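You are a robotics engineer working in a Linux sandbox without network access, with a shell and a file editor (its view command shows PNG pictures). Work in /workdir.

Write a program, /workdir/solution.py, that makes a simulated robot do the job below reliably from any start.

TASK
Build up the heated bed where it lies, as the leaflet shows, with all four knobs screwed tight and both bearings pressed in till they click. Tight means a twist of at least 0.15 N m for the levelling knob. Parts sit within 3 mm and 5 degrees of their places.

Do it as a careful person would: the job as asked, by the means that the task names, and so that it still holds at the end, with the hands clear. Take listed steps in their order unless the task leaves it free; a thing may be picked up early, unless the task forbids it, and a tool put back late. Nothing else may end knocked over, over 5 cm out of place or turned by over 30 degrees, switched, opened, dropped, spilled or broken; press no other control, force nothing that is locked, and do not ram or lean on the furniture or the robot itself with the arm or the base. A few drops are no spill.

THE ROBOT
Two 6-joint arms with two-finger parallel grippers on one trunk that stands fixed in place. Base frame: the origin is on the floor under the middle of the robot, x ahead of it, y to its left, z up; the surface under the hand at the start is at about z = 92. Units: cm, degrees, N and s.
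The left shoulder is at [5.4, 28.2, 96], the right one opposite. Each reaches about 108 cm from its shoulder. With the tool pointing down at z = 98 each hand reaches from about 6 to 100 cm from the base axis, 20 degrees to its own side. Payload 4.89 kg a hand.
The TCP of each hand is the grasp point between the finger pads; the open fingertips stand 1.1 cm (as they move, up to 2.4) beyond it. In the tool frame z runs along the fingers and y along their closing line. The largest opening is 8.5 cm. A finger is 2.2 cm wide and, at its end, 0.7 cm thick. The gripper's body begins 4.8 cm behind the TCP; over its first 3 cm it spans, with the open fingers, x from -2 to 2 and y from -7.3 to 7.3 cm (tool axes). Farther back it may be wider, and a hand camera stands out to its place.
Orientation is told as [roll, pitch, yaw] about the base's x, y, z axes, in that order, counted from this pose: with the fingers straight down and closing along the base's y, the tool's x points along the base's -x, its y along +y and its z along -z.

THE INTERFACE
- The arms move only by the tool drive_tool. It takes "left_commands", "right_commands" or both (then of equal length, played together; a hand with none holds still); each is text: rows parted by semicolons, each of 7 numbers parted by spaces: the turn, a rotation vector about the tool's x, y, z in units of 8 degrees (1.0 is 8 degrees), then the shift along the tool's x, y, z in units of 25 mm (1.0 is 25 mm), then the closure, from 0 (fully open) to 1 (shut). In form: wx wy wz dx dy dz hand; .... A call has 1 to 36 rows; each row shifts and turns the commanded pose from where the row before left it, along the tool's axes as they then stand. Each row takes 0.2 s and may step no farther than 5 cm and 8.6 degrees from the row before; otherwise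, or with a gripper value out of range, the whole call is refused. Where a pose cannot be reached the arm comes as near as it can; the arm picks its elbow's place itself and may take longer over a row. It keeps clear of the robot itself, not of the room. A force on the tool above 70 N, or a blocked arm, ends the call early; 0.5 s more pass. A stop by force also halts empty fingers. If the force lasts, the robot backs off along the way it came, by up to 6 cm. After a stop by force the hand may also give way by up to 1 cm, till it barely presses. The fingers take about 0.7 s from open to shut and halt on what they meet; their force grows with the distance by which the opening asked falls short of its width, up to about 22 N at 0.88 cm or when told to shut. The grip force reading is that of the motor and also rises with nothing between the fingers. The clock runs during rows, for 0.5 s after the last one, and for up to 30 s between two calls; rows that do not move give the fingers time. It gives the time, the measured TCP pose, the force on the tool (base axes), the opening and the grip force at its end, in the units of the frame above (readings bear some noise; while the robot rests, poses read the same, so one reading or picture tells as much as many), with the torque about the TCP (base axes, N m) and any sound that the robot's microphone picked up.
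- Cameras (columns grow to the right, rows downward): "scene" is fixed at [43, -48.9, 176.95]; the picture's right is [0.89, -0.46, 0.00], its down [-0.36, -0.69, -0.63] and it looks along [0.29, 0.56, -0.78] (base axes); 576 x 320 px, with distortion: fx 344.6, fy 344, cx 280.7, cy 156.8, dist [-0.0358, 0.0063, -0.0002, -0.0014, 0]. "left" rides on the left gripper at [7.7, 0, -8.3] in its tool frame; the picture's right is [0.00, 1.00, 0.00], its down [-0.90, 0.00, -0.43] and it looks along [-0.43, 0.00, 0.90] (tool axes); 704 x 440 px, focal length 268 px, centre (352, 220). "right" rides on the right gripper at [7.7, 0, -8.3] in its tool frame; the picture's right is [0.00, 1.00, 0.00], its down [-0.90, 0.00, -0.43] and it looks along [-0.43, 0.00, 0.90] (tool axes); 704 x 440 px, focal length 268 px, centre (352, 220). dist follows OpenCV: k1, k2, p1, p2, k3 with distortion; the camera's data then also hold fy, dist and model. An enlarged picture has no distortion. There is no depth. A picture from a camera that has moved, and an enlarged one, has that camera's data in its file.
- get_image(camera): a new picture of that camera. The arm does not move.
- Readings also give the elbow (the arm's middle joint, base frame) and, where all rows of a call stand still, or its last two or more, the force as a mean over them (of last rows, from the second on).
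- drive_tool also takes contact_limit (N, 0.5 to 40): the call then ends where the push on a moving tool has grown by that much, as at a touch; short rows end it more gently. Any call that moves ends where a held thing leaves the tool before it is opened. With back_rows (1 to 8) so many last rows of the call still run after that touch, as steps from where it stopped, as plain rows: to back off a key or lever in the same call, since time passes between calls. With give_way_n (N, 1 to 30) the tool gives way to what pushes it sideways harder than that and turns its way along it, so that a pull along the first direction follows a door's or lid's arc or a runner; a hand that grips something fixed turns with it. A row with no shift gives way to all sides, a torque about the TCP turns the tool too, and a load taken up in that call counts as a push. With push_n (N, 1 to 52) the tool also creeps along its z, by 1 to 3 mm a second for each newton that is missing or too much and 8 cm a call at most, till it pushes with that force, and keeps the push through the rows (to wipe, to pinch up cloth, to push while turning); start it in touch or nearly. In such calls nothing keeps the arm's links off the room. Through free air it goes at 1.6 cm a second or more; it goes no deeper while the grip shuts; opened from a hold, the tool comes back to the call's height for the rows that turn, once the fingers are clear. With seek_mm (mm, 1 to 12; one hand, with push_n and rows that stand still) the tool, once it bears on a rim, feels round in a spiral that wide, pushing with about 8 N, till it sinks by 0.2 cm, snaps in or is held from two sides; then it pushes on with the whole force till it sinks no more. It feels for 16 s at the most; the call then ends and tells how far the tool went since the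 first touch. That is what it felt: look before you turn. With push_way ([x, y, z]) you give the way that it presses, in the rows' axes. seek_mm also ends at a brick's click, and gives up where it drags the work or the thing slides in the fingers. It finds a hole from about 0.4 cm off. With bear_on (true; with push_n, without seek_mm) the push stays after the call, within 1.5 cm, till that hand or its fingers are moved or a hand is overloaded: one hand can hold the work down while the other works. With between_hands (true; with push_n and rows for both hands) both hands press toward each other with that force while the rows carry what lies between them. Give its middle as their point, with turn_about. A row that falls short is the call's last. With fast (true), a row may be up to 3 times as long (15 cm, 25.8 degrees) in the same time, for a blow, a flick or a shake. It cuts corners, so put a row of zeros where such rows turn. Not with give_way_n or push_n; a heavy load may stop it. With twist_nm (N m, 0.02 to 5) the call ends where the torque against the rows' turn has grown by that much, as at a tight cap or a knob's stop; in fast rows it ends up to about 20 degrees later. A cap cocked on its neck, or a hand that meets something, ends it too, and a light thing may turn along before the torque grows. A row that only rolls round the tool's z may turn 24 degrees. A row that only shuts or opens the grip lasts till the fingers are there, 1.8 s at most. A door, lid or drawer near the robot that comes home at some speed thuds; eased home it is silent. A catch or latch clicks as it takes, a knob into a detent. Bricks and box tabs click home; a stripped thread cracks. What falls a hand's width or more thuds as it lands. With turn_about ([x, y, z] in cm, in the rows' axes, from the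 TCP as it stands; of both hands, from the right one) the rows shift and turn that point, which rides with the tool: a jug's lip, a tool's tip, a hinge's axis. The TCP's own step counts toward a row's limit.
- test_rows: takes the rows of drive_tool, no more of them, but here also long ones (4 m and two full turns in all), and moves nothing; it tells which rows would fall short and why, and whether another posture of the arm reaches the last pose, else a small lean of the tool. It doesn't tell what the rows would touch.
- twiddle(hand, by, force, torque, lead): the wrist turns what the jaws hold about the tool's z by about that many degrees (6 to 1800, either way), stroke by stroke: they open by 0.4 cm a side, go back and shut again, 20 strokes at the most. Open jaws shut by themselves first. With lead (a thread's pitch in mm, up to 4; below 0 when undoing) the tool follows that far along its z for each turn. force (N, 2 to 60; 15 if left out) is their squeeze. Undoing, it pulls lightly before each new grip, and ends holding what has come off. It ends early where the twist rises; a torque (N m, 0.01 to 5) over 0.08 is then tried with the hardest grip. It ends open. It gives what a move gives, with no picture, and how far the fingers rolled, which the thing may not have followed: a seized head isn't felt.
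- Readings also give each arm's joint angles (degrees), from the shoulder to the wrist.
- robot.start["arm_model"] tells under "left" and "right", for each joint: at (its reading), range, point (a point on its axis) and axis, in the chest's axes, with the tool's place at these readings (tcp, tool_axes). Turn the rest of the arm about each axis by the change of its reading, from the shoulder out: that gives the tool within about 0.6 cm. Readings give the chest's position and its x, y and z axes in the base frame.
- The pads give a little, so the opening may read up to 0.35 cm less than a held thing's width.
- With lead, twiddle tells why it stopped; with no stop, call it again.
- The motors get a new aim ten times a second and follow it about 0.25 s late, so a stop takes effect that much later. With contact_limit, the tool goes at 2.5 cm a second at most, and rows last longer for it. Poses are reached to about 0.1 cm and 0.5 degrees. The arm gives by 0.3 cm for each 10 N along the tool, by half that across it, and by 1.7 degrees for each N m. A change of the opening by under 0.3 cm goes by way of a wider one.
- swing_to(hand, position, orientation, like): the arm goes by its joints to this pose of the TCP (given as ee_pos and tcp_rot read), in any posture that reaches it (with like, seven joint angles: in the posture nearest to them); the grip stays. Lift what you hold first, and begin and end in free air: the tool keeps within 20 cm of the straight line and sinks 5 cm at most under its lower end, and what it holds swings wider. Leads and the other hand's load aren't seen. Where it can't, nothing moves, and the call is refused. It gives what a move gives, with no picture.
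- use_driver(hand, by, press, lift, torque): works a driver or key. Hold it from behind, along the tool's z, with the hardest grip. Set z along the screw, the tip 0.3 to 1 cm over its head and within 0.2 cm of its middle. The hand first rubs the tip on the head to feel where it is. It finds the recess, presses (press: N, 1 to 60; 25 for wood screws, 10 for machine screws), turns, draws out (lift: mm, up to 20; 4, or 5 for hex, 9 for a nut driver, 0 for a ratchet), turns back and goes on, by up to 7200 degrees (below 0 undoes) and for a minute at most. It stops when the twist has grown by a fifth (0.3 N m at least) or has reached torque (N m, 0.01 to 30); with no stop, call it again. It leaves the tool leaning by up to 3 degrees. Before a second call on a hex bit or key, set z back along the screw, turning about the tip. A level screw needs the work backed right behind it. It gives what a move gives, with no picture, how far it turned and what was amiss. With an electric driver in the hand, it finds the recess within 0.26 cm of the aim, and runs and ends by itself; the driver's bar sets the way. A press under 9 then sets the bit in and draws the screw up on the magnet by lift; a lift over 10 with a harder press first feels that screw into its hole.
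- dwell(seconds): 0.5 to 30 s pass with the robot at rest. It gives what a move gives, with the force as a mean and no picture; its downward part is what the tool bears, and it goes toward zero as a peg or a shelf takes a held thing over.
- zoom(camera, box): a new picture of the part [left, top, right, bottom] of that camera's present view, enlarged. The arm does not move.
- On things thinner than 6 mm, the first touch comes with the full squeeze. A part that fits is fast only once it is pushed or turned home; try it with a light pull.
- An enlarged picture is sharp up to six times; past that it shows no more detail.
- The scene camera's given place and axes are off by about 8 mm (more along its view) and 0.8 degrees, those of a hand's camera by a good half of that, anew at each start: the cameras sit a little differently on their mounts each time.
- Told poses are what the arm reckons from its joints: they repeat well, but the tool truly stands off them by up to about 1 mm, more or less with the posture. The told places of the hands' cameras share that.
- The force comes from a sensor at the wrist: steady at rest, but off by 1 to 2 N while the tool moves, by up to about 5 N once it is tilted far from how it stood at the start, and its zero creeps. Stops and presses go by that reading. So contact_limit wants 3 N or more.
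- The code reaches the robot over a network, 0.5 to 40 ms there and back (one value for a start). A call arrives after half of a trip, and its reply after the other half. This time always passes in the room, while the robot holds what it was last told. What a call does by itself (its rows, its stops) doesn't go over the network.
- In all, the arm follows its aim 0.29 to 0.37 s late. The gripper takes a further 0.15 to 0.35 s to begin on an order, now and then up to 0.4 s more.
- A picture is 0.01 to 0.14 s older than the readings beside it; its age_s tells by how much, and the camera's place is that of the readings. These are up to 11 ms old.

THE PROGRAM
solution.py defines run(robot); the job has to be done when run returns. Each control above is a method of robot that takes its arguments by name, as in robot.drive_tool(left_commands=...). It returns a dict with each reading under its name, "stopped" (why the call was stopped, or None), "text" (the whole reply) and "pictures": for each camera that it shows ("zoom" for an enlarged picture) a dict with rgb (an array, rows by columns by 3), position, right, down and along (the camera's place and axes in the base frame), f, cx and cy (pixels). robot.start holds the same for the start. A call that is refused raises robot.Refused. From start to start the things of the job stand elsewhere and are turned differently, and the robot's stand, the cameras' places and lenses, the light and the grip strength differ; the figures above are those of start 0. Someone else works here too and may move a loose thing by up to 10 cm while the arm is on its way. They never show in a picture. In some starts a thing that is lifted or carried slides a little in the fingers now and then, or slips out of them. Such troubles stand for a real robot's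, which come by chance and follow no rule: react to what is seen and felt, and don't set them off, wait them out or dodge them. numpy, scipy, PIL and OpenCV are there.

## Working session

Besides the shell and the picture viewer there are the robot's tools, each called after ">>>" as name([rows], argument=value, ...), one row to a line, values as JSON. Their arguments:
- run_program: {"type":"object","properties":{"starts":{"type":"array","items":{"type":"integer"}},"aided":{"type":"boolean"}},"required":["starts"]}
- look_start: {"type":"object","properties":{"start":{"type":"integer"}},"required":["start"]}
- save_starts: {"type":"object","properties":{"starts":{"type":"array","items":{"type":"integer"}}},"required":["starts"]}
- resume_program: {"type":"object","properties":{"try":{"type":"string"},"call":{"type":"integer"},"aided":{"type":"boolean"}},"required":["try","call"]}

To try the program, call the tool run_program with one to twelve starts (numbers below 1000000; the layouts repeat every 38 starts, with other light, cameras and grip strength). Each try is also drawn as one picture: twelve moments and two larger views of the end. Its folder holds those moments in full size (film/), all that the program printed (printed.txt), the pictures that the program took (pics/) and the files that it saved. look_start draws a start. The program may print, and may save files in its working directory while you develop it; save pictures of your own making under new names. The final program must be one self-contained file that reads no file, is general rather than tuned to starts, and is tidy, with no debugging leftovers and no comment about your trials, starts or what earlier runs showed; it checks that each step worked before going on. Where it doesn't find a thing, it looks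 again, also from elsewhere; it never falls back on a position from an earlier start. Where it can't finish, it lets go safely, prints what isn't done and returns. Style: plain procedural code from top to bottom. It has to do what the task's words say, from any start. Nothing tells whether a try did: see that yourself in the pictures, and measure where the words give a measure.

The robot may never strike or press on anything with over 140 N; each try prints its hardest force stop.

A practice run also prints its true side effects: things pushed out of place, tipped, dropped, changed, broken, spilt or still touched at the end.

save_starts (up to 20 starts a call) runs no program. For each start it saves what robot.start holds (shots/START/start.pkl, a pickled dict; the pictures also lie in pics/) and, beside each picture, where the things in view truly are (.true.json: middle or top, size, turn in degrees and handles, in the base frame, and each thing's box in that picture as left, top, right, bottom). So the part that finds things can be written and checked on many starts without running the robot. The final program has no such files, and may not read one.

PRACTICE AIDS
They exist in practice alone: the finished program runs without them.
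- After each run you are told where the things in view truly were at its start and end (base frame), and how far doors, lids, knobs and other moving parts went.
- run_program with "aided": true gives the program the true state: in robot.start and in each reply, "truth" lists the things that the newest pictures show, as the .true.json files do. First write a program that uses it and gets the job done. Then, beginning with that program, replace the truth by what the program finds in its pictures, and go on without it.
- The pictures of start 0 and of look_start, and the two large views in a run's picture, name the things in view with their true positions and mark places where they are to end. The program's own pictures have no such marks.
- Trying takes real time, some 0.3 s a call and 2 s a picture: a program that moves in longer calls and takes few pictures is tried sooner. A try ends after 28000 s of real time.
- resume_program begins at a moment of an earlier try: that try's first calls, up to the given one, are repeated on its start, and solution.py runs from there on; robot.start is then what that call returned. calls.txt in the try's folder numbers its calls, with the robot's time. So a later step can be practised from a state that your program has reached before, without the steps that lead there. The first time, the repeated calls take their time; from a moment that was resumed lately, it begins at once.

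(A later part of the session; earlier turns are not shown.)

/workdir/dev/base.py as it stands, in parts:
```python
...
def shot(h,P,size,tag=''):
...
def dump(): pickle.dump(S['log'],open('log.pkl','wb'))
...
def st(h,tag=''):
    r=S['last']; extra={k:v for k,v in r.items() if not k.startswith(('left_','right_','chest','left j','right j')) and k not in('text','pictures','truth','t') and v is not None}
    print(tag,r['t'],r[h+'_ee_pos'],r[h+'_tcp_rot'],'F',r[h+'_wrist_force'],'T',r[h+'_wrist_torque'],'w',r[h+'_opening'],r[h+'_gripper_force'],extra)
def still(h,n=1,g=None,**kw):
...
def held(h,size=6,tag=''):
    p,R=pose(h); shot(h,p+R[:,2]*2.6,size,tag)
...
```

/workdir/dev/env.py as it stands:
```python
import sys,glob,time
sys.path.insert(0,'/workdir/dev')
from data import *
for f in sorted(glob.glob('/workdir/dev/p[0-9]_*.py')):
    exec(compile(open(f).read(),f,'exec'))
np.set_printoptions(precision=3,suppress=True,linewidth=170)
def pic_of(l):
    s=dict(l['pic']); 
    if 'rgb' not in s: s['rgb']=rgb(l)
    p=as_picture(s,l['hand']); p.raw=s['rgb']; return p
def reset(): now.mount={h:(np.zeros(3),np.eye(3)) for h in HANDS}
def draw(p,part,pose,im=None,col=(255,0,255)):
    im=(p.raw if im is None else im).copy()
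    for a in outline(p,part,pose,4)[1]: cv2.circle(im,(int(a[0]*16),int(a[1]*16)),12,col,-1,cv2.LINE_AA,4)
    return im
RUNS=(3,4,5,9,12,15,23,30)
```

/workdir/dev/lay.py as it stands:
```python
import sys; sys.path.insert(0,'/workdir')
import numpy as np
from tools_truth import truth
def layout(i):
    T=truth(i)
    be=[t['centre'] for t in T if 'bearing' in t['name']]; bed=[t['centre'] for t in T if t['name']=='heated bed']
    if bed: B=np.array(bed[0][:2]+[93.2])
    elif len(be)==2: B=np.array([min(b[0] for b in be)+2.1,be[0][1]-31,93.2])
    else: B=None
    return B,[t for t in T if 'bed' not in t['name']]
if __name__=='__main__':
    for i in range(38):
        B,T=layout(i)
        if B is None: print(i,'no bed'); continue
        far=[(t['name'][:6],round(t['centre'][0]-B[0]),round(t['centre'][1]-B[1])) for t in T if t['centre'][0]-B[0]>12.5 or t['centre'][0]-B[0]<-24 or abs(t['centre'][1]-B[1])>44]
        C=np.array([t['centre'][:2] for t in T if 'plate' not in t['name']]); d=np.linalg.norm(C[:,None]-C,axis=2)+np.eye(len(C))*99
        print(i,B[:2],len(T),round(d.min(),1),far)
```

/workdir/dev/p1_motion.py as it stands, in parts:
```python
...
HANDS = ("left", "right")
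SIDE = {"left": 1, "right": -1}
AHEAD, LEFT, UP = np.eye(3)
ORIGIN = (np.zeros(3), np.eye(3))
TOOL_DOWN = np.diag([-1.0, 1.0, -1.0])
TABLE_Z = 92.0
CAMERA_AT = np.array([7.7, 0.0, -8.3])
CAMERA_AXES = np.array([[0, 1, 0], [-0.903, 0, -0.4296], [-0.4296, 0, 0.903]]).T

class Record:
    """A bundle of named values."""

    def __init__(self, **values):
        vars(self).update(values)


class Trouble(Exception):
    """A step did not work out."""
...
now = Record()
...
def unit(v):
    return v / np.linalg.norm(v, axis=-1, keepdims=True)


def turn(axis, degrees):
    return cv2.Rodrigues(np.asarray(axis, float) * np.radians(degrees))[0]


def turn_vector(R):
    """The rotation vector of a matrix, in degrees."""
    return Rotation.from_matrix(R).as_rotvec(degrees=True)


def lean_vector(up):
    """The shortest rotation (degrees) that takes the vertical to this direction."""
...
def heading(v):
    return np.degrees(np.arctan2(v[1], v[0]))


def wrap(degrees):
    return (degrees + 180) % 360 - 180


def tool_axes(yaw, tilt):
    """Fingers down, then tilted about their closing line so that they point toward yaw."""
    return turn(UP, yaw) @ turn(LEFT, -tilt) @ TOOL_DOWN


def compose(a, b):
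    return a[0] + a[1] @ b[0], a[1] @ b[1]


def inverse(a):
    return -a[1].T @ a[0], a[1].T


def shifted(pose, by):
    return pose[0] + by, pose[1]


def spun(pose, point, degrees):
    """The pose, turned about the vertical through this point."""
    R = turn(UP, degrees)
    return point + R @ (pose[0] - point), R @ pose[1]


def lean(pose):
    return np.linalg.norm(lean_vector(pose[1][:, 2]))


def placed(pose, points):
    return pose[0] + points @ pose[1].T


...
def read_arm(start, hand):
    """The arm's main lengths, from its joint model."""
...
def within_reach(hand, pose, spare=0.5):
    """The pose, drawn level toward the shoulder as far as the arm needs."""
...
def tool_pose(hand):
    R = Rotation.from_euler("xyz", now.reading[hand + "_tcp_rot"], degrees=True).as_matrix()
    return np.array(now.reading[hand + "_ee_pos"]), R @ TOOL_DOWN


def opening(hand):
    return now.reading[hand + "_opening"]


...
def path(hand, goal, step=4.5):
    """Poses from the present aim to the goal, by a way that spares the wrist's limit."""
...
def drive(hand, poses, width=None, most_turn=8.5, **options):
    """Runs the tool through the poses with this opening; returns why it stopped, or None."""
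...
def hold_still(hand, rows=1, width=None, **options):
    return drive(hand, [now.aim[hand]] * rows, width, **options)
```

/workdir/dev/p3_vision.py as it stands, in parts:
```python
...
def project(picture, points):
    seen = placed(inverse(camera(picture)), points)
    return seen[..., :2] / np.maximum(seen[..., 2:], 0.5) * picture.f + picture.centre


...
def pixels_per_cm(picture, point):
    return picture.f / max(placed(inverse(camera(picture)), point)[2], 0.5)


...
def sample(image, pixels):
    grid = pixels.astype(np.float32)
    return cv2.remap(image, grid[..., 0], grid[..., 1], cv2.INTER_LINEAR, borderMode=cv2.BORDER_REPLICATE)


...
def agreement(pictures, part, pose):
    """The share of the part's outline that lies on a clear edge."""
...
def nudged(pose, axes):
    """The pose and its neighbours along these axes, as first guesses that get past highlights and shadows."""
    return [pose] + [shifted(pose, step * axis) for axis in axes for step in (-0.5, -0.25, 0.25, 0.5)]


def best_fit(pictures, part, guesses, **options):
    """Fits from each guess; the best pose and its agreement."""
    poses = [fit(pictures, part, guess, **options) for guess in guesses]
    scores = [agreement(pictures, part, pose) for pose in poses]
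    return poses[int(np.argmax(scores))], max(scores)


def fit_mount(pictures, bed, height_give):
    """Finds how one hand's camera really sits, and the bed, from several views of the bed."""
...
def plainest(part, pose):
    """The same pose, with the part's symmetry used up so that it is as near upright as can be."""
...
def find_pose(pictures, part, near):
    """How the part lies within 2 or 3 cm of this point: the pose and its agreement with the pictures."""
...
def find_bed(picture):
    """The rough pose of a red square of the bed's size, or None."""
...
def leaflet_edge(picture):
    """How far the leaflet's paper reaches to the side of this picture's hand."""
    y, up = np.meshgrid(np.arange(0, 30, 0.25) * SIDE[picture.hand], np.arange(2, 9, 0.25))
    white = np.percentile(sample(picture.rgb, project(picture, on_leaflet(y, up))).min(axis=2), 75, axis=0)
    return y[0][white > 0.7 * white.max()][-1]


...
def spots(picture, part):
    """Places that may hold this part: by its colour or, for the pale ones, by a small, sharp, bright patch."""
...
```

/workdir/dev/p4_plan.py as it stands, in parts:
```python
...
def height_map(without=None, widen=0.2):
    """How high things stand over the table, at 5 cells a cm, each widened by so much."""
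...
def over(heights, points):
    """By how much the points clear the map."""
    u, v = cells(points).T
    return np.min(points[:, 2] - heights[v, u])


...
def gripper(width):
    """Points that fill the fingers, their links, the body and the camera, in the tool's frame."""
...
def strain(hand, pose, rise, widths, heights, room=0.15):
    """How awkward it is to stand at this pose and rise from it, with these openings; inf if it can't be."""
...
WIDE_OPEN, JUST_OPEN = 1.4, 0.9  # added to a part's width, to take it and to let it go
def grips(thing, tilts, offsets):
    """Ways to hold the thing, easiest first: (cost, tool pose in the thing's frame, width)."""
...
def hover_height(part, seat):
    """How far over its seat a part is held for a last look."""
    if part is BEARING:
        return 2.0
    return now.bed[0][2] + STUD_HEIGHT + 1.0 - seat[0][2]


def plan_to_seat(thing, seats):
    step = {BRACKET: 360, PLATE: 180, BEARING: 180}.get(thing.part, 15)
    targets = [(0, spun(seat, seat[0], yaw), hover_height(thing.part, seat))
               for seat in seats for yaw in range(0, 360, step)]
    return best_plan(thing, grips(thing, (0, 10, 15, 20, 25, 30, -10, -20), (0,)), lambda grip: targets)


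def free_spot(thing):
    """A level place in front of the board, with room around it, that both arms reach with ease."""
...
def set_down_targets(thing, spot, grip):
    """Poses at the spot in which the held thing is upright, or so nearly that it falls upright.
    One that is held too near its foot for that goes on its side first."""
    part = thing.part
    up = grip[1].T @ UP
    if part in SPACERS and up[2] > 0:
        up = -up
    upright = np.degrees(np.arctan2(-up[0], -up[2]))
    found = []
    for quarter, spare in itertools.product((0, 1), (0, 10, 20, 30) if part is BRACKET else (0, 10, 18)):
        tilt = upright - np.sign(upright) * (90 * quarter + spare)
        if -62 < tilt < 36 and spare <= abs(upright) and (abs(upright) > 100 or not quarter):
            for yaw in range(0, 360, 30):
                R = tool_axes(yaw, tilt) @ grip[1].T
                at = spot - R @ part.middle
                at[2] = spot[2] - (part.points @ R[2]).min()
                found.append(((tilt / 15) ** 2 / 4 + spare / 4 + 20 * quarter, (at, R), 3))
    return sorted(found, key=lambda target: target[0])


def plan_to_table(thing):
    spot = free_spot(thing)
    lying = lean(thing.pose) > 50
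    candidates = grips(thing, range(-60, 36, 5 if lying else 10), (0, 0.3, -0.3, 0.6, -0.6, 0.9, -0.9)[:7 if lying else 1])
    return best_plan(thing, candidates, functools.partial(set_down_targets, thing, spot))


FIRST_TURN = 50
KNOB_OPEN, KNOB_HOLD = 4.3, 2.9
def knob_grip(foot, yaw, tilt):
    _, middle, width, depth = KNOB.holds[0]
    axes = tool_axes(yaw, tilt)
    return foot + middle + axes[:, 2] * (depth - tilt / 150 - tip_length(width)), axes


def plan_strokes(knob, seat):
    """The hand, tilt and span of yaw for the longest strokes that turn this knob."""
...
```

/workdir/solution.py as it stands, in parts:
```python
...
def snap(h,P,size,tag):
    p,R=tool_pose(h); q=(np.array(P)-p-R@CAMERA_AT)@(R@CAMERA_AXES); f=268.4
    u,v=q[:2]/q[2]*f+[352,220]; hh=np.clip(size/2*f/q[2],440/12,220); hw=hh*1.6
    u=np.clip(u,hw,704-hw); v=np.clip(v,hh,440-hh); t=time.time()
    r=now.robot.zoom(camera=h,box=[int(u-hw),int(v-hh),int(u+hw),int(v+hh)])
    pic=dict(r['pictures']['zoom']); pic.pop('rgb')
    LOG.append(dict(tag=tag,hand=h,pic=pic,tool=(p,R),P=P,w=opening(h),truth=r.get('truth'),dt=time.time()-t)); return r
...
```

```bash
cd /workdir; python - <<'E'
s=open('dev/p4_plan.py').read()
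s=s.replace('''    One that is held too near its foot for that goes on its side first."""''','''    Failing that, one that lies on its side or head goes on its side, where it is easier to take."""''')
s=s.replace("spare <= abs(upright) and (abs(upright) > 100 or not quarter):","spare <= abs(upright) and (lean(thing.pose) > 60 or not quarter):")
s=s.replace('''                found.append(((tilt / 15) ** 2 / 4 + spare / 4 + 20 * quarter, (at, R), 3))''','''                askew = abs(heading(R[:, 0])) / 40 if part is BRACKET else 0
                found.append(((tilt / 15) ** 2 / 4 + spare / 4 + 20 * quarter + askew, (at, R), 3))''')
s=s.replace('''    lying = lean(thing.pose) > 50
    candidates = grips(thing, range(-60, 36, 5 if lying else 10), (0, 0.3, -0.3, 0.6, -0.6, 0.9, -0.9)[:7 if lying else 1])
''','''    if lean(thing.pose) > 8:
        candidates = grips(thing, range(-60, 36, 5), np.arange(-0.9, 1, 0.3))
    else:
        candidates = grips(thing, range(-30, 36, 5), (0,))
''')
open('dev/p4_plan.py','w').write(s)
s=open('dev/p1_motion.py').read()
a=s.index("CAMERA_AT ="); b=s.index("class Record")
s=s[:a]+"\n\n"+s[b:]
open('dev/p1_motion.py','w').write(s)
E
cat > dev/p5_act.py <<'E'


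# ---------------------------------------------------------------- moving the working hand

def parking_pose(hand):
    return np.array([42, 40 * SIDE[hand], TABLE_Z + 28]), TOOL_DOWN


def use(hand):
    """Makes this the working hand, once the other one is out of the way."""
    if now.hand not in (None, hand):
        travel(parking_pose(now.hand), 8.5)
    now.hand = hand


def lift_needed(poses, width, room):
    """For each pose, by how much it must rise for the hand and its load to have this room."""
    if now.bed is None:
        return np.zeros(len(poses))
    heights = height_map(without=now.held, widen=2.2)
    body = gripper(round(width, 1))
    if now.held:
        body = np.vstack([body, placed(inverse(now.grip), now.held.part.points)])
    return np.array([max(0, room - over(heights, placed(pose, body))) for pose in poses])


def still_held():
    """Checks the fingers' opening; a thing that has left them is forgotten, to be sought again."""
    if now.held and abs(opening(now.hand) - now.width) > 0.45:
        thing, now.held = now.held, None
        now.things.remove(thing)
        raise Trouble(f"the {thing.part.name} is not in the fingers")


def go(poses, width=None, **options):
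    """Drives through free air, where any stop means trouble."""
    why = drive(now.hand, poses, width, **options)
    if why:
        hold_still(now.hand, 3)
    still_held()
    if why:
        raise Trouble(why)


def travel(goal, width=None):
    """To the goal, over whatever stands in the way."""
    hand = now.hand
    now.aim[hand] = tool_pose(hand)
    poses = [now.aim[hand]] + path(hand, goal)
    lifts = maximum_filter1d(lift_needed(poses, max(opening(hand), width or 0), 1.0), 3)
    go([within_reach(hand, shifted(pose, lift * UP), 0.3) for pose, lift in zip(poses, lifts)] + [goal] * 3, width)


def settle(goal):
    """To a nearby goal, correcting by the arm's readings."""
    for _ in range(3):
        now.aim[now.hand] = tool_pose(now.hand)
        go([goal] * 2)
        if np.linalg.norm(tool_pose(now.hand)[0] - goal[0]) < 0.04:
            break


def line(start, by, step):
    count = max(1, int(np.ceil(np.linalg.norm(by) / step)))
    return [shifted(start, by * k / count) for k in range(1, count + 1)]


def lower(by, limit, step=0.25):
    """Feels its way along this shift; returns why it stopped, or None."""
    why = drive(now.hand, line(now.aim[now.hand], by, step), contact_limit=limit)
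    still_held()
    return why


def rise(by, way=UP):
    poses = line(now.aim[now.hand], by * way, 1.0)
    go([within_reach(now.hand, pose, 0.3) for pose in poses] + [within_reach(now.hand, poses[-1], 0.3)])


def grip_to(width):
    hold_still(now.hand, 1, width)


def push(poses, force, **options):
    """Runs through the poses while pushing straight down."""
    down = [float(v) for v in -now.aim[now.hand][1][2]]
    drive(now.hand, poses, push_n=force, push_way=down, **options)
    still_held()


# ---------------------------------------------------------------- looking

def look(point=None, size=None):
    """A picture by the working hand: all that it sees, or so many cm around a point."""
    hand = now.hand
    if point is None:
        return as_picture(now.robot.get_image(camera=hand)["pictures"][hand], hand)
    whole = Record(**vars(now.whole[hand]))
    whole.told = compose(tool_pose(hand), now.eye[hand])
    full = np.array(whole.rgb.shape[1::-1])
    half = full / 2 * np.clip(size * pixels_per_cm(whole, point) / full[1], 1 / 6, 1)
    middle = np.clip(project(whole, point), half, full - half)
    corners = [int(v) for v in np.r_[middle - half, middle + half]]
    return as_picture(now.robot.zoom(camera=hand, box=corners)["pictures"]["zoom"], hand)


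def look_at(part, pose, spare=3.0):
    return look(placed(pose, part.middle), np.ptp(part.points, axis=0).max() + spare)


def view(point, swing, tilt, distance, off=0):
    """Brings the camera this far from the point, which it then sees off degrees from its middle."""
    hand = now.hand
    eye = now.eye[hand]
    R = tool_axes(heading(point - now.arm[hand].base) + swing, tilt)
    pose = within_reach(hand, (point - R @ (eye[0] + distance * turn(LEFT, -off) @ eye[1][:, 2]), R), 1)
    travel(within_reach(hand, shifted(pose, lift_needed([pose], 8.5, 2.0)[0] * UP), 1), 8.5)


def lookout(hand, ahead, aside):
    """A whole picture from high up, at this offset from the bed."""
    use(hand)
    at = now.bed[0] * (1, 1, 0) + (ahead, aside * SIDE[hand], TABLE_Z + 30)
    travel(within_reach(hand, (at, tool_axes(0, 15)), 1), 8.5)
    return look()


def locate_bed():
    """Seeks the red bed from one place after another, and tells its corners apart by the terminals."""
    for x, y, hand in itertools.product((58, 72, 44), (10, 32), HANDS):
        use(hand)
        travel((np.array([x, y * SIDE[hand], TABLE_Z + 30]), tool_axes(0, 15)), 8.5)
        bed = find_bed(look())
        if bed is None:
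            continue
        picture = look(bed[0], 24)
        bed = fit([picture], BED, bed, (2, 2, 0.01, 0.01, 0.01, 10), reaches=(1.5, 1, 0.5, 0.3, 0.2, 0.1))
        note("bed", bed[0], agreement([picture], BED, bed))  #dbg
        if agreement([picture], BED, bed) > 0.3:
            tops = np.array([[terminal.mean(axis=0) + (0, dy, 0.2) for terminal in TERMINALS] for dy in (-0.25, 0.25)])
            poses = [spun(bed, bed[0], yaw) for yaw in (0, 90, 180, 270)]
            whiteness = [sample(picture.rgb, project(picture, placed(pose, tops)))[..., 1].mean() for pose in poses]
            note("  terminals", np.array(whiteness))  #dbg
            now.bed = poses[int(np.argmax(whiteness))]
            return
    raise Trouble("the heated bed was not found")


def calibrate():
    """Learns how each hand's camera sits from views of the bed, and how wide the leaflet stands."""
    views = {}
    for hand in HANDS:
        whole = lookout(hand, -18, 8)
        views[hand] = [look(now.bed[0], 22)]
        for swing, tilt, distance, off in ((-70, 0, 22, 0), (0, -10, 23, 10), (70, 0, 22, 0), (0, 25, 22, -3)):
            view(now.bed[0], swing, tilt, distance, off)
            views[hand].append(look(now.bed[0], 22))
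        views[hand].append(whole)
    off = np.mean([fit_mount(views[hand][:-1], now.bed, 5)[0][2] for hand in HANDS]) - now.bed[0][2]
    level = shifted(now.bed, (off - np.clip(off, -0.2, 0.2)) * UP)
    for hand in HANDS:
        now.bed = fit_mount(views[hand][:-1], level, 0.001)
        note("calib", hand, now.bed[0], off, now.mount[hand][0], agreement(views[hand][:-1], BED, now.bed))  #dbg
        if agreement(views[hand][:-1], BED, now.bed) < 0.4:
            raise Trouble("the bed's edges were not seen clearly")
        now.leaflet[hand] = leaflet_edge(views[hand][-1])
    note("leaflet", now.leaflet)  #dbg


def middle_of(thing):
    return placed(thing.pose, thing.part.middle)


def missing(part):
    return part.count - sum(thing.part is part and thing.score > SURE for thing in now.things)


def identify(spot, parts):
    """Takes an enlarged picture of the spot and notes which of these parts lies there, if any."""
    picture = look(spot, 18 if PLATE in parts else 11)
    found = [(*find_pose([picture], part, spot), part) for part in parts]
    pose, score, part = max(found, key=lambda entry: entry[1])
    record("identify", [picture], part, pose, score)  #dbg
    new = Record(part=part, pose=pose, score=score, fitted=False, moves=0)
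    rivals = [thing for thing in now.things if (thing.part is part or not (thing.part.colour or part.colour))
              and np.linalg.norm((middle_of(thing) - middle_of(new))[:2]) < 2]
    if score > LIKELY and all(thing.score < score for thing in rivals):
        now.things = [thing for thing in now.things if thing not in rivals] + [new]


def survey(wanted):
    """Finds the loose parts anew. It goes on to further lookouts while the wanted one is not seen."""
    now.things = [thing for thing in now.things if thing.fitted]
    hands = sorted(HANDS, key=lambda hand: hand != now.hand)
    for offsets in (((-18, 8), (-18, 32)), ((-6, 20), (-4, 44), (-32, 28), (-30, -4))):
        for hand, (ahead, aside) in itertools.product(hands, offsets):
            if all(missing(part) <= 0 for part in PARTS):
                break
            picture = lookout(hand, ahead, aside)
            for parts in ((PLATE,), (KNOB,), (LONG_SPACER,), (SHORT_SPACER,), (BRACKET, BEARING)):
                for spot in spots(picture, parts[0]):
                    sought = [part for part in parts if missing(part) > 0]
                    known = any(np.linalg.norm((middle_of(thing) - spot)[:2]) < 2.5 and thing.score > SURE
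                                and thing.part in parts for thing in now.things)
                    if sought and not known:
                        identify(spot, sought)
        if any(thing.part is wanted and thing.score > SURE and not thing.fitted for thing in now.things):
            break
        hands.reverse()
    note("survey", [(t.part.name[:5], middle_of(t)[:2].round().tolist(), round(t.score, 2)) for t in now.things if not t.fitted])  #dbg


def at_rest(part, pose):
    """The pose made exact where the part plainly stands or lies flat, on the board or the table."""
    middle, R = placed(pose, part.middle), pose[1]
    highest = np.argmax(abs(R[2]))
    tip = lean_vector(R[:, highest] * np.sign(R[2, highest]))
    if np.linalg.norm(tip) > (2.5 if part is PLATE else 7):
        return pose
    R = turn(tip, -1) @ R
    pose = middle - R @ part.middle, R
    for ground in now.bed[0][2] - np.array([BED_THICK, BED_THICK + BOARD_THICK]):
        gap = ground - placed(pose, part.points)[:, 2].min()
        if -0.14 < gap < 0.25:
            return shifted(pose, gap * UP)
    return pose


def examine(thing):
    """Measures how the thing lies, from two sides; one that isn't there is forgotten."""
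    part, middle = thing.part, middle_of(thing)
    use(min(HANDS, key=lambda hand: np.linalg.norm(middle - now.arm[hand].base) - 6 * (hand == now.hand)))
    pictures = []
    for swing in (-35, 35, 0):
        view(middle, swing, 10 if swing else -15, 23)
        pictures.append(look(middle, 18 if part is PLATE else 13))
        if len(pictures) > 1:
            pose, score = find_pose(pictures, part, middle)
            record("examine", pictures, part, pose, score)  #dbg
            if score > SURE or score < LIKELY - 0.15:
                break
    if score < LIKELY + (0 if part.colour else 0.1):
        now.things.remove(thing)
        raise Trouble(f"the {part.name} is not where it was")
    thing.pose, thing.score = at_rest(part, pose), 1


def see_bed():
    """The bed has some play between its stops: finds where it is now, as the working arm sees it."""
    picture = look(tool_pose(now.hand)[0] * (0.5, 0.5, 0) + now.bed[0] * (0.5, 0.5, 1), 26)
    bed = fit([picture], BED, now.bed, (0.15, 0.15, 0.001, 0.001, 0.001, 0.7), reaches=(0.4, 0.3, 0.2, 0.12, 0.1))
    record("bed", [picture], BED, bed, agreement([picture], BED, bed), now.bed)  #dbg
    if agreement([picture], BED, bed) > 0.15:
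        change = compose(bed, inverse(now.bed))
        for thing in now.things:
            if thing.fitted:
                thing.pose = compose(change, thing.pose)
        now.bed = bed


def see_held():
    """Finds how the held thing sits in the fingers by now."""
    part, tool = now.held.part, tool_pose(now.hand)
    guess = compose(tool, inverse(now.grip))
    picture = look_at(part, guess, 2.0)
    options = dict(give=(0.2, 0.03, 0.1, 0.3, 2, 0.5), axes=tool[1], reaches=(0.2, 0.15, 0.1, 0.1, 0.08))
    pose, score = best_fit([picture], part, [guess], **options)
    record("held", [picture], part, pose, score, guess)  #dbg
    options["give"] = (0.4, 0.03, 0.4, 0.3, 10, 0.5)
    slid, better = best_fit([picture], part, nudged(guess, tool[1].T[::2]), **options)
    record("slid", [picture], part, slid, better, guess)  #dbg
    if better > score + 0.08:
        pose, score = slid, better
    if score < LIKELY - 0.1:
        raise Trouble(f"the {part.name} has shifted in the fingers")
    now.grip = compose(inverse(pose), tool)


def misfit(part, pose, seat):
    """How far the part is from its seat, in cm, with 5 degrees counting as 0.3 cm."""
    pose = compose(inverse(seat), plainest(part, pose))
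    yaw = heading(pose[1][:, 0])
    yaw = yaw if part is BRACKET else wrap(2 * yaw) / 2 if part in (PLATE, BEARING) else 0
    return max(np.linalg.norm(pose[0]), 0.06 * lean(pose), 0.06 * abs(yaw))


def see_seated(part, seat):
    """The pose of a part that should be at or over its seat, and its agreement with a picture."""
    picture = look_at(part, seat)
    guesses = [shifted(seat, height * UP) for height in (0, 0.4, 0.8)]
    pose, score = best_fit([picture], part, guesses, give=(0.05, 0.05, 0.5, 1.5, 1.5, 2), reaches=(0.2, 0.15, 0.1, 0.1))
    record("seated", [picture], part, pose, score, seat)  #dbg
    return pose, score


# ---------------------------------------------------------------- handling parts

def take(thing, plan):
    """Makes sure that the thing is still there, grips it and lifts it a little."""
    part = thing.part
    use(plan.hand)
    pick = compose(thing.pose, plan.grip)
    way_up = unit(UP - pick[1][2, 1] * pick[1][:, 1])
    travel(within_reach(plan.hand, shifted(pick, 4.5 * way_up)), plan.width + WIDE_OPEN)
    picture = look_at(part, thing.pose, 4.0)
    yaw_give = 0.01 if part is KNOB or part in SPACERS else 2
    pose = fit([picture], part, thing.pose, (0.2, 0.2, 0.01, 0.01, 0.01, yaw_give), reaches=(0.2, 0.2, 0.15, 0.1, 0.1))
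    record("over", [picture], part, pose, agreement([picture], part, pose), thing.pose)  #dbg
    if agreement([picture], part, pose) < LIKELY - 0.1 or np.linalg.norm(pose[0] - thing.pose[0]) > 0.5:
        raise Trouble(f"the {part.name} has moved")
    pick = compose(pose, plan.grip)
    settle(shifted(pick, 2 * way_up))
    lower(-2 * way_up, 6, 0.4)
    if (tool_pose(plan.hand)[0] - pick[0]) @ way_up > 0.3:
        raise Trouble(f"the fingers met something over the {part.name}")
    grip_to(0)
    tool = tool_pose(plan.hand)
    now.held, now.width = thing, plan.width
    centred = shifted(pose, pick[1][:, 1] * (pick[1][:, 1] @ (tool[0] - pick[0])))
    now.grip = compose(inverse(centred), (tool[0], pick[1]))
    note("   took", part.name, plan.hand, "w", opening(plan.hand), "off", (tool[0] - pick[0]) @ pick[1])  #dbg
    still_held()
    if DEBUG_HELD: grip = now.grip; see_held(); now.grip = grip  #dbg
    rise(3, way_up)


def release():
    grip_to(now.width + JUST_OPEN)
    now.held = None


def set_down(pose):
    """Puts the held thing on the table at this pose, and lets go."""
    thing = now.held
    travel(shifted(compose(pose, now.grip), 2.2 * UP))
    lower(-1.2 * UP, 5, 0.4) or lower(-1.5 * UP, 3.5, 0.15)
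    thing.pose = plainest(thing.part, compose(tool_pose(now.hand), inverse(now.grip)))
    thing.moves += 1
    note("   set down", thing.pose[0] - pose[0], now.reading[now.hand + "_wrist_force"])  #dbg
    release()
    rise(4)


def height_over(seat):
    """How far the held thing still is over its seat."""
    return compose(tool_pose(now.hand), inverse(now.grip))[0][2] - seat[0][2]


def slide_on(seat):
    """Lowers the held thing over its stud or studs, feeling for the hole if it catches. True once it is down."""
    part = now.held.part
    lower(-(height_over(seat) + 0.15) * UP, 4)
    note("   lowered", height_over(seat), now.reading[now.hand + "_wrist_force"])  #dbg
    on_tip = now.bed[0][2] + STUD_HEIGHT - seat[0][2]
    if height_over(seat) > max(on_tip - 0.6, 0.15):
        before = tool_pose(now.hand)[0]  #dbg
        push([now.aim[now.hand]] * 5, 6, seek_mm=4)
        note("   sought", height_over(seat), tool_pose(now.hand)[0] - before, now.reading["text"][:160])  #dbg
        if 0.15 < height_over(seat) < on_tip - 0.15:
            lower(-(height_over(seat) + 0.15) * UP, 5)
    if part is BRACKET and 0.2 < height_over(seat) < 1:
        push([spun(now.aim[now.hand], seat[0], yaw) for yaw in 4 * np.sin(np.linspace(0, 2 * np.pi, 24))], 4)
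        note("   wiggled", height_over(seat))  #dbg
    return height_over(seat) < (0.2 if part is KNOB else 0.3)


def press_in(seat):
    """Presses the held bearing into its clips. True once it has clicked."""
    now.sounds = ""
    lower(-(height_over(seat) + 0.3) * UP, 10, 0.15)
    note("   pressed", height_over(seat), now.sounds, now.reading[now.hand + "_wrist_force"])  #dbg
    if not now.sounds and height_over(seat) < 1.0:
        # Let go of for a moment, it rolls to the middle between its clips.
        drive(now.hand, [shifted(now.aim[now.hand], 0.2 * UP)])
        grip_to(now.width + 0.5)
        grip_to(0)
        lower(-1.2 * UP, 20, 0.15)
        note("   pressed again", height_over(seat), now.sounds, now.reading[now.hand + "_wrist_force"])  #dbg
    return "snap" in now.sounds


def arc(start, axis, degrees, step):
    count = max(1, int(np.ceil(abs(degrees) / step)))
    return [spun(start, axis, degrees * k / count) for k in range(1, count + 1)]


def put_on(plan):
    """Brings the held thing to its seat, lets go and checks by eye that it sits there."""
    thing, part = now.held, now.held.part
    on_bed = compose(inverse(now.bed), plan.pose)
    height = hover_height(part, plan.pose)
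    for _ in range(3):
        travel(shifted(compose(compose(now.bed, on_bed), now.grip), height * UP))
        see_held()
        see_bed()
        seat = compose(now.bed, on_bed)
        settle(shifted(compose(seat, now.grip), (height - 0.4) * UP))
        if press_in(seat) if part is BEARING else slide_on(seat):
            break
        rise(height - height_over(seat))
    else:
        raise Trouble(f"the {part.name} did not go home")
    if part is KNOB:
        foot = compose(tool_pose(now.hand), inverse(now.grip))[0]
        push(arc(now.aim[now.hand], foot, -FIRST_TURN, 6), 4)
    thing.pose = seat
    release()
    rise(4.5)
    pose, score = see_seated(part, seat)
    if part is not BEARING and (score < LIKELY - 0.15 or misfit(part, pose, seat) > 0.3):
        raise Trouble(f"the {part.name} does not look seated")


def let_go():
    """Frees the working hand after a trouble; what it holds goes on the table."""
    try:
        rise(4)
        if now.held:
            heights = height_map(without=now.held)
            for _, pose, height in set_down_targets(now.held, free_spot(now.held), now.grip):
                if strain(now.hand, compose(pose, now.grip), height, (now.width + JUST_OPEN,), heights, 0) < np.inf:
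                    return set_down(pose)
    except Trouble as trouble:
        note("   let_go:", trouble)  #dbg
    if now.held:
        drive(now.hand, line(now.aim[now.hand], -12 * UP, 0.4), contact_limit=4)
        now.things.remove(now.held)
        release()
        drive(now.hand, line(now.aim[now.hand], 5 * UP, 1))


# ---------------------------------------------------------------- screwing

THREAD_LENGTH, PITCH = 0.5, 0.08
TIGHT = 0.27  # N m, well over the 0.15 asked for


def twist(axis):
    """The torque on the tool about the vertical through this point, in N m."""
    lever = (tool_pose(now.hand)[0] - axis) / 100
    return now.reading[now.hand + "_wrist_torque"][2] + np.cross(lever, now.reading[now.hand + "_wrist_force"])[2]


def swing_back(plan, foot, yaw):
    """Opens the fingers round the knob and turns them from this yaw back to the start of a stroke."""
    grip_to(KNOB_OPEN)
    now.aim[now.hand] = tool_pose(now.hand)
    poses = arc(knob_grip(foot, yaw, plan.tilt), foot, plan.first - yaw, 24)
    go(poses + poses[-1:], most_turn=25.5, fast=True)
    settle(poses[-1])


def tighten(plan, foot):
    """Turns the knob on in small steps with the full grip; returns by how much, and whether it is tight."""
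    zero, turned = twist(foot), 0
    grip_to(0)
    while turned + 5 <= min(plan.first - plan.last, 90):
        go(arc(now.aim[now.hand], foot, -5, 5) * 2)
        turned += 5
        note("      twist", turned, twist(foot) - zero)  #dbg
        if twist(foot) - zero > TIGHT:
            return turned, True
    return turned, False


def screw_down(knob, seat):
    """Turns the knob, stroke by stroke, till it is tight on the plate."""
    on_bed = compose(inverse(now.bed), seat)
    plan = plan_strokes(knob, seat)
    note("   strokes", vars(plan))  #dbg
    use(plan.hand)
    yaw = (plan.first + plan.last) / 2
    travel(within_reach(plan.hand, shifted(knob_grip(seat[0], yaw, plan.tilt), 4.5 * UP)), KNOB_OPEN)
    see_bed()
    seat = compose(now.bed, on_bed)
    left = np.clip(see_seated(KNOB, seat)[0][0][2] - seat[0][2], 0, THREAD_LENGTH)
    settle(within_reach(plan.hand, shifted(knob_grip(seat[0], yaw, plan.tilt), (left + 1.5) * UP), 0.3))
    if lower(knob_grip(seat[0] + left * UP, yaw, plan.tilt)[0] - tool_pose(plan.hand)[0], 6, 0.4):
        raise Trouble("the fingers met something over the knob")
    span, turned, stiff, tight = plan.first - plan.last, 0, False, False
    while not tight:
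        if turned > 360 * (THREAD_LENGTH / PITCH + 2):
            raise Trouble("the knob turns without getting tight")
        height = left - turned / 360 * PITCH
        foot = seat[0] + max(height, 0) * UP
        swing_back(plan, foot, yaw)
        if stiff:
            by, tight = tighten(plan, foot)
            stiff = False
        else:
            grip_to(KNOB_HOLD)
            if opening(plan.hand) < KNOB_HOLD + 0.1:
                raise Trouble("there is no knob between the fingers")
            start = now.aim[plan.hand]
            step = (16 if plan.tilt else 23) / (1 if height > 0.12 else 1.5)
            if turned == 0:
                push(arc(start, foot, -min(span, 96), 8), 4)
            else:
                stiff = bool(drive(plan.hand, arc(start, foot, -span, step), most_turn=24, twist_nm=0.12,
                                   **({"fast": True} if plan.tilt else {})))
            by = (heading(start[1][:, 1]) - heading(tool_pose(plan.hand)[1][:, 1]) + 10) % 360 - 10
            note("      stroke", round(by), round(turned + by), twist(foot), now.reading[now.hand + "_wrist_force"], opening(plan.hand))  #dbg
        yaw, turned = plan.first - by, turned + max(by, 10)
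    grip_to(KNOB_OPEN)
    rise(4.5)
    pose, score = see_seated(KNOB, seat)
    if score > LIKELY and pose[0][2] - seat[0][2] > 0.3:
        raise Trouble("the knob is stiff but not down on the plate")
E
cat > dev/p6_main.py <<'E'


# ---------------------------------------------------------------- the job

# The leaflet's steps: each part with its seats, in the bed's frame.
STEPS = (
    (BRACKET, [STUDS[0]]),
    (SHORT_SPACER, [STUDS[0] + 0.4 * UP]),
    (LONG_SPACER, STUDS[1:]),
    (PLATE, [1.8 * UP]),
    (KNOB, [stud + 2.1 * UP for stud in STUDS]),
    (BEARING, [2.1 * UP + SEAT_X * way for way in (AHEAD, -AHEAD)]),
)


def with_retries(tries, action, *arguments):
    """Runs the action till it gets through; after each trouble the hand lets go and rises."""
    for left in reversed(range(tries)):
        try:
            return action(*arguments)
        except Trouble as trouble:
            note("TROUBLE", trouble)  #dbg
            let_go()
            if not left:
                raise


def loose_thing(part):
    """The loose part of this kind to fit next: the leftmost of those seen best."""
    for again in (False, True):
        things = [thing for thing in now.things if thing.part is part and not thing.fitted]
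        if any(thing.score > SURE for thing in things) or (again and things):
            return max(things, key=lambda thing: (min(thing.score, SURE), thing.pose[0][1]))
        if not again:
            survey(part)
    raise Trouble(f"no loose {part.name} was found")


def fit_one(part, places):
    """Gets one loose part onto one of these free places, by way of the table where it lies badly.
    Returns the thing and the index of its place."""
    start = THREAD_LENGTH * UP if part is KNOB else 0
    thing = loose_thing(part)
    for _ in range(5):
        examine(thing)
        seats = [compose(now.bed, (place + start, np.eye(3))) for place in places]
        if part is not BEARING and min(misfit(part, thing.pose, seat) for seat in seats) < 0.3:
            break
        plan = plan_to_seat(thing, seats) if lean(thing.pose) < 8 else None
        aside = plan_to_table(thing) if plan is None or (plan.cost > 7 and not thing.moves) else None
        if not (plan or aside):
            raise Trouble(f"no hand can take the {part.name} as it lies")
        note("plan", part.name, "aside" if aside else "direct", (aside or plan).hand, (aside or plan).cost, "tilt", *[tilt_of(compose(p, (aside or plan).grip)[1]) for p in (thing.pose, (aside or plan).pose)])  #dbg
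        take(thing, aside or plan)
        if not aside:
            put_on(plan)
            break
        set_down(aside.pose)
    else:
        raise Trouble(f"the {part.name} would not lie well")
    return thing, int(np.argmin([np.linalg.norm(seat[0] - thing.pose[0]) for seat in seats]))


def begin(robot):
    now.robot, now.reading, now.sounds = robot, robot.start, ""
    now.hand, now.held, now.bed, now.things = None, None, None, []
    now.arm, now.aim, now.closure, now.mount, now.eye, now.whole, now.leaflet = {}, {}, {}, {}, {}, {}, {}
    for hand in HANDS:
        now.arm[hand], now.aim[hand], now.closure[hand] = read_arm(robot.start, hand), tool_pose(hand), 0.0
        now.mount[hand], now.leaflet[hand] = ORIGIN, 28 * SIDE[hand]
        now.whole[hand] = as_picture(robot.start["pictures"][hand], hand)
        now.eye[hand] = compose(inverse(tool_pose(hand)), now.whole[hand].told)


def run(robot):
    begin(robot)
    undone = [part.name for part, places in STEPS for _ in places]
    try:
        use("right")
        with_retries(2, locate_bed)
        with_retries(2, calibrate)
        for part, places in STEPS:
            places = list(places)
            while places:
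                thing, index = with_retries(8, fit_one, part, places)
                thing.pose, thing.fitted = compose(now.bed, (places.pop(index), np.eye(3))), True
                if part is KNOB:
                    with_retries(3, screw_down, thing, thing.pose)
                undone.remove(part.name)
                note("DONE", part.name); checkpoint()  #dbg
    except (Trouble, robot.Refused) as reason:
        print(f"Stopped: {reason}. Not fitted: {', '.join(undone)}.")
    try:
        if now.held:
            let_go()
        travel(parking_pose(now.hand), 8.5)
    except (Trouble, robot.Refused) as reason:
        print(f"The hand did not get back to its place: {reason}")
    if not undone:
        print("The bed is built up: four knobs tight, both bearings clicked in.")
E
cat > dev/dbg.py <<'E'


import pickle, time, traceback
np.set_printoptions(precision=2, suppress=True, linewidth=200)
DEBUG_HELD = False
LOG, SHOTS, T0, CALLS = [], [], time.time(), [0]
def note(*a):
    text = f"{now.reading['t']:6.0f} c{CALLS[0]} " + " ".join(f"{v:.2f}" if isinstance(v, (float, np.floating)) else str(v) for v in a)
    open("log.txt", "a").write(text + "\n")
    if "TROUBLE" in text: print(text[:150])
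def tilt_of(R): return round(np.degrees(np.arctan2(-R[2, 0], -R[2, 2])))
_as_picture = as_picture
def as_picture(shot, hand):
    p = _as_picture(shot, hand); p.shot = {k: v for k, v in shot.items() if k != "rgb"}; p.call = CALLS[0]; p.truth = LAST.get("truth"); return p
LAST = {}
def record(tag, pictures, part, pose, score, ref=None):
    mid = placed(pose, part.middle); tool = tool_pose(now.hand); extra = []
    T = [t for t in pictures[-1].truth or [] if t["name"] == part.name]
    if T and part is not BED:
        t = min(T, key=lambda t: np.linalg.norm(mid - t["centre"])); extra += ["true", mid - t["centre"], t["tilt"]]
    if ref is not None:
        A = tool[1] if tag in ("held", "slid") else np.eye(3)
        extra += ["d", (mid - placed(ref, part.middle)) @ A, turn_vector(pose[1] @ ref[1].T) @ A]
    else: extra += ["at", mid, "lean", lean(pose)]
    LOG.append(dict(tag=tag, pics=[(p.call, p.hand, p.shot) for p in pictures], mount=dict(now.mount), part=part.name, pose=pose, score=score, ref=ref, tool=tool, width=opening(now.hand)))
    note("  ", tag, part.name[:8], float(score), *extra)
def checkpoint():
    pickle.dump(LOG, open("log.pkl", "wb"))
    pickle.dump(dict(call=CALLS[0], bed=now.bed, mount=now.mount, leaflet=now.leaflet, hand=now.hand, closure=now.closure,
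        things=[dict(vars(t), part=t.part.name) for t in now.things]), open(f"state{CALLS[0]}.pkl", "wb"))
class Spy:
    def __init__(self, robot): self._r = robot; self.start = robot.start; self.Refused = robot.Refused
    def __getattr__(self, name):
        def call(**k):
            CALLS[0] += 1; r = getattr(self._r, name)(**k); LAST["truth"] = r.get("truth")
            if r.get("heard"): note("   HEARD", r["heard"])
            return r
        return call
_run = run
def run(robot):
    try: _run(Spy(robot))
    except Exception: note("CRASH", traceback.format_exc()); raise
    finally: checkpoint(); print("sim", round(now.reading["t"]), "real", round(time.time() - T0), "calls", CALLS[0])
E
cat > dev/build.py <<'E'
import glob,sys
s=''.join(open(f).read() for f in sorted(glob.glob('/workdir/dev/p[0-9]_*.py')))
if 'final' in sys.argv:
    s=''.join(l for l in s.splitlines(True) if not l.rstrip().endswith('#dbg'))
else:
    s+=open('/workdir/dev/dbg.py').read()
    for f in sys.argv[1:]: s+=open(f).read()
compile(s,'solution.py','exec'); open('/workdir/solution.py','w').write(s); print(len(s.splitlines()),'lines')
E
timeout 300 python dev/t_plan.py 10 13 15 1 21; python dev/build.py dev/held.py 2>/dev/null || (echo "DEBUG_HELD = True" > dev/held.py; python dev/build.py dev/held.py)
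```

```text
10 ca:~L0(2.4)L15(2.6) sh:L15(1.6) lo:L0(0.0) L0(0.0) R15(2.1) ca:L0(1.1) le:~R10>-23/0(1.7)R0(0.1)[r0:330] R10(0.9)[l0:330] L10(0.8)[l20:78] R20(2.7)[l30:84] li:L0(0.0) L10(1.4)  3/1s
13 ca:L0(0.4) sh:R20(3.0) lo:L0(0.0) FAIL R0(0.0) ca:L0(0.1) le:R10(0.8)[l0:330] R0(0.1)[r0:330] R0(0.1)[r0:330] R10(0.8)[l0:330] li:L0(0.0) L0(0.1)  1/0s
15 ca:L10(2.4) sh:L10(0.8) lo:R0(0.0) R0(0.0) FAIL ca:L0(0.7) le:~L10>-25/0(1.8)L0(0.1)[l0:324] L0(0.1)[l0:330] ~R0>-13/0(0.3)R0(0.1)[r0:330] ~R-15>30/0(3.5)R0(0.1)[r0:330] li:L0(0.0) L0(0.0)  2/1s
1 ca:~L15(4.8)L15(3.3) sh:R20(3.3) lo:L0(0.0) R0(0.0) R10(1.4) ca:L10(1.4) le:R0(0.1)[r0:330] R10(0.8)[l0:330] R15(1.4)[l30:84] R25(3.8)[r30:84] li:L0(0.6) L15(2.3)  5/2s
21 ca:~L10(3.4)L10(1.7) sh:L10(0.8) lo:L0(0.0) R0(0.0) R10(0.7) ca:L0(0.1) le:R0(0.1)[l0:330] L0(0.1)[r0:330] ~R0>-18/0(1.3)R10(0.8)[r0:330] R15(2.2)[l0:330] li:L0(0.0) L10(1.4)  2/1s
1451 lines
```

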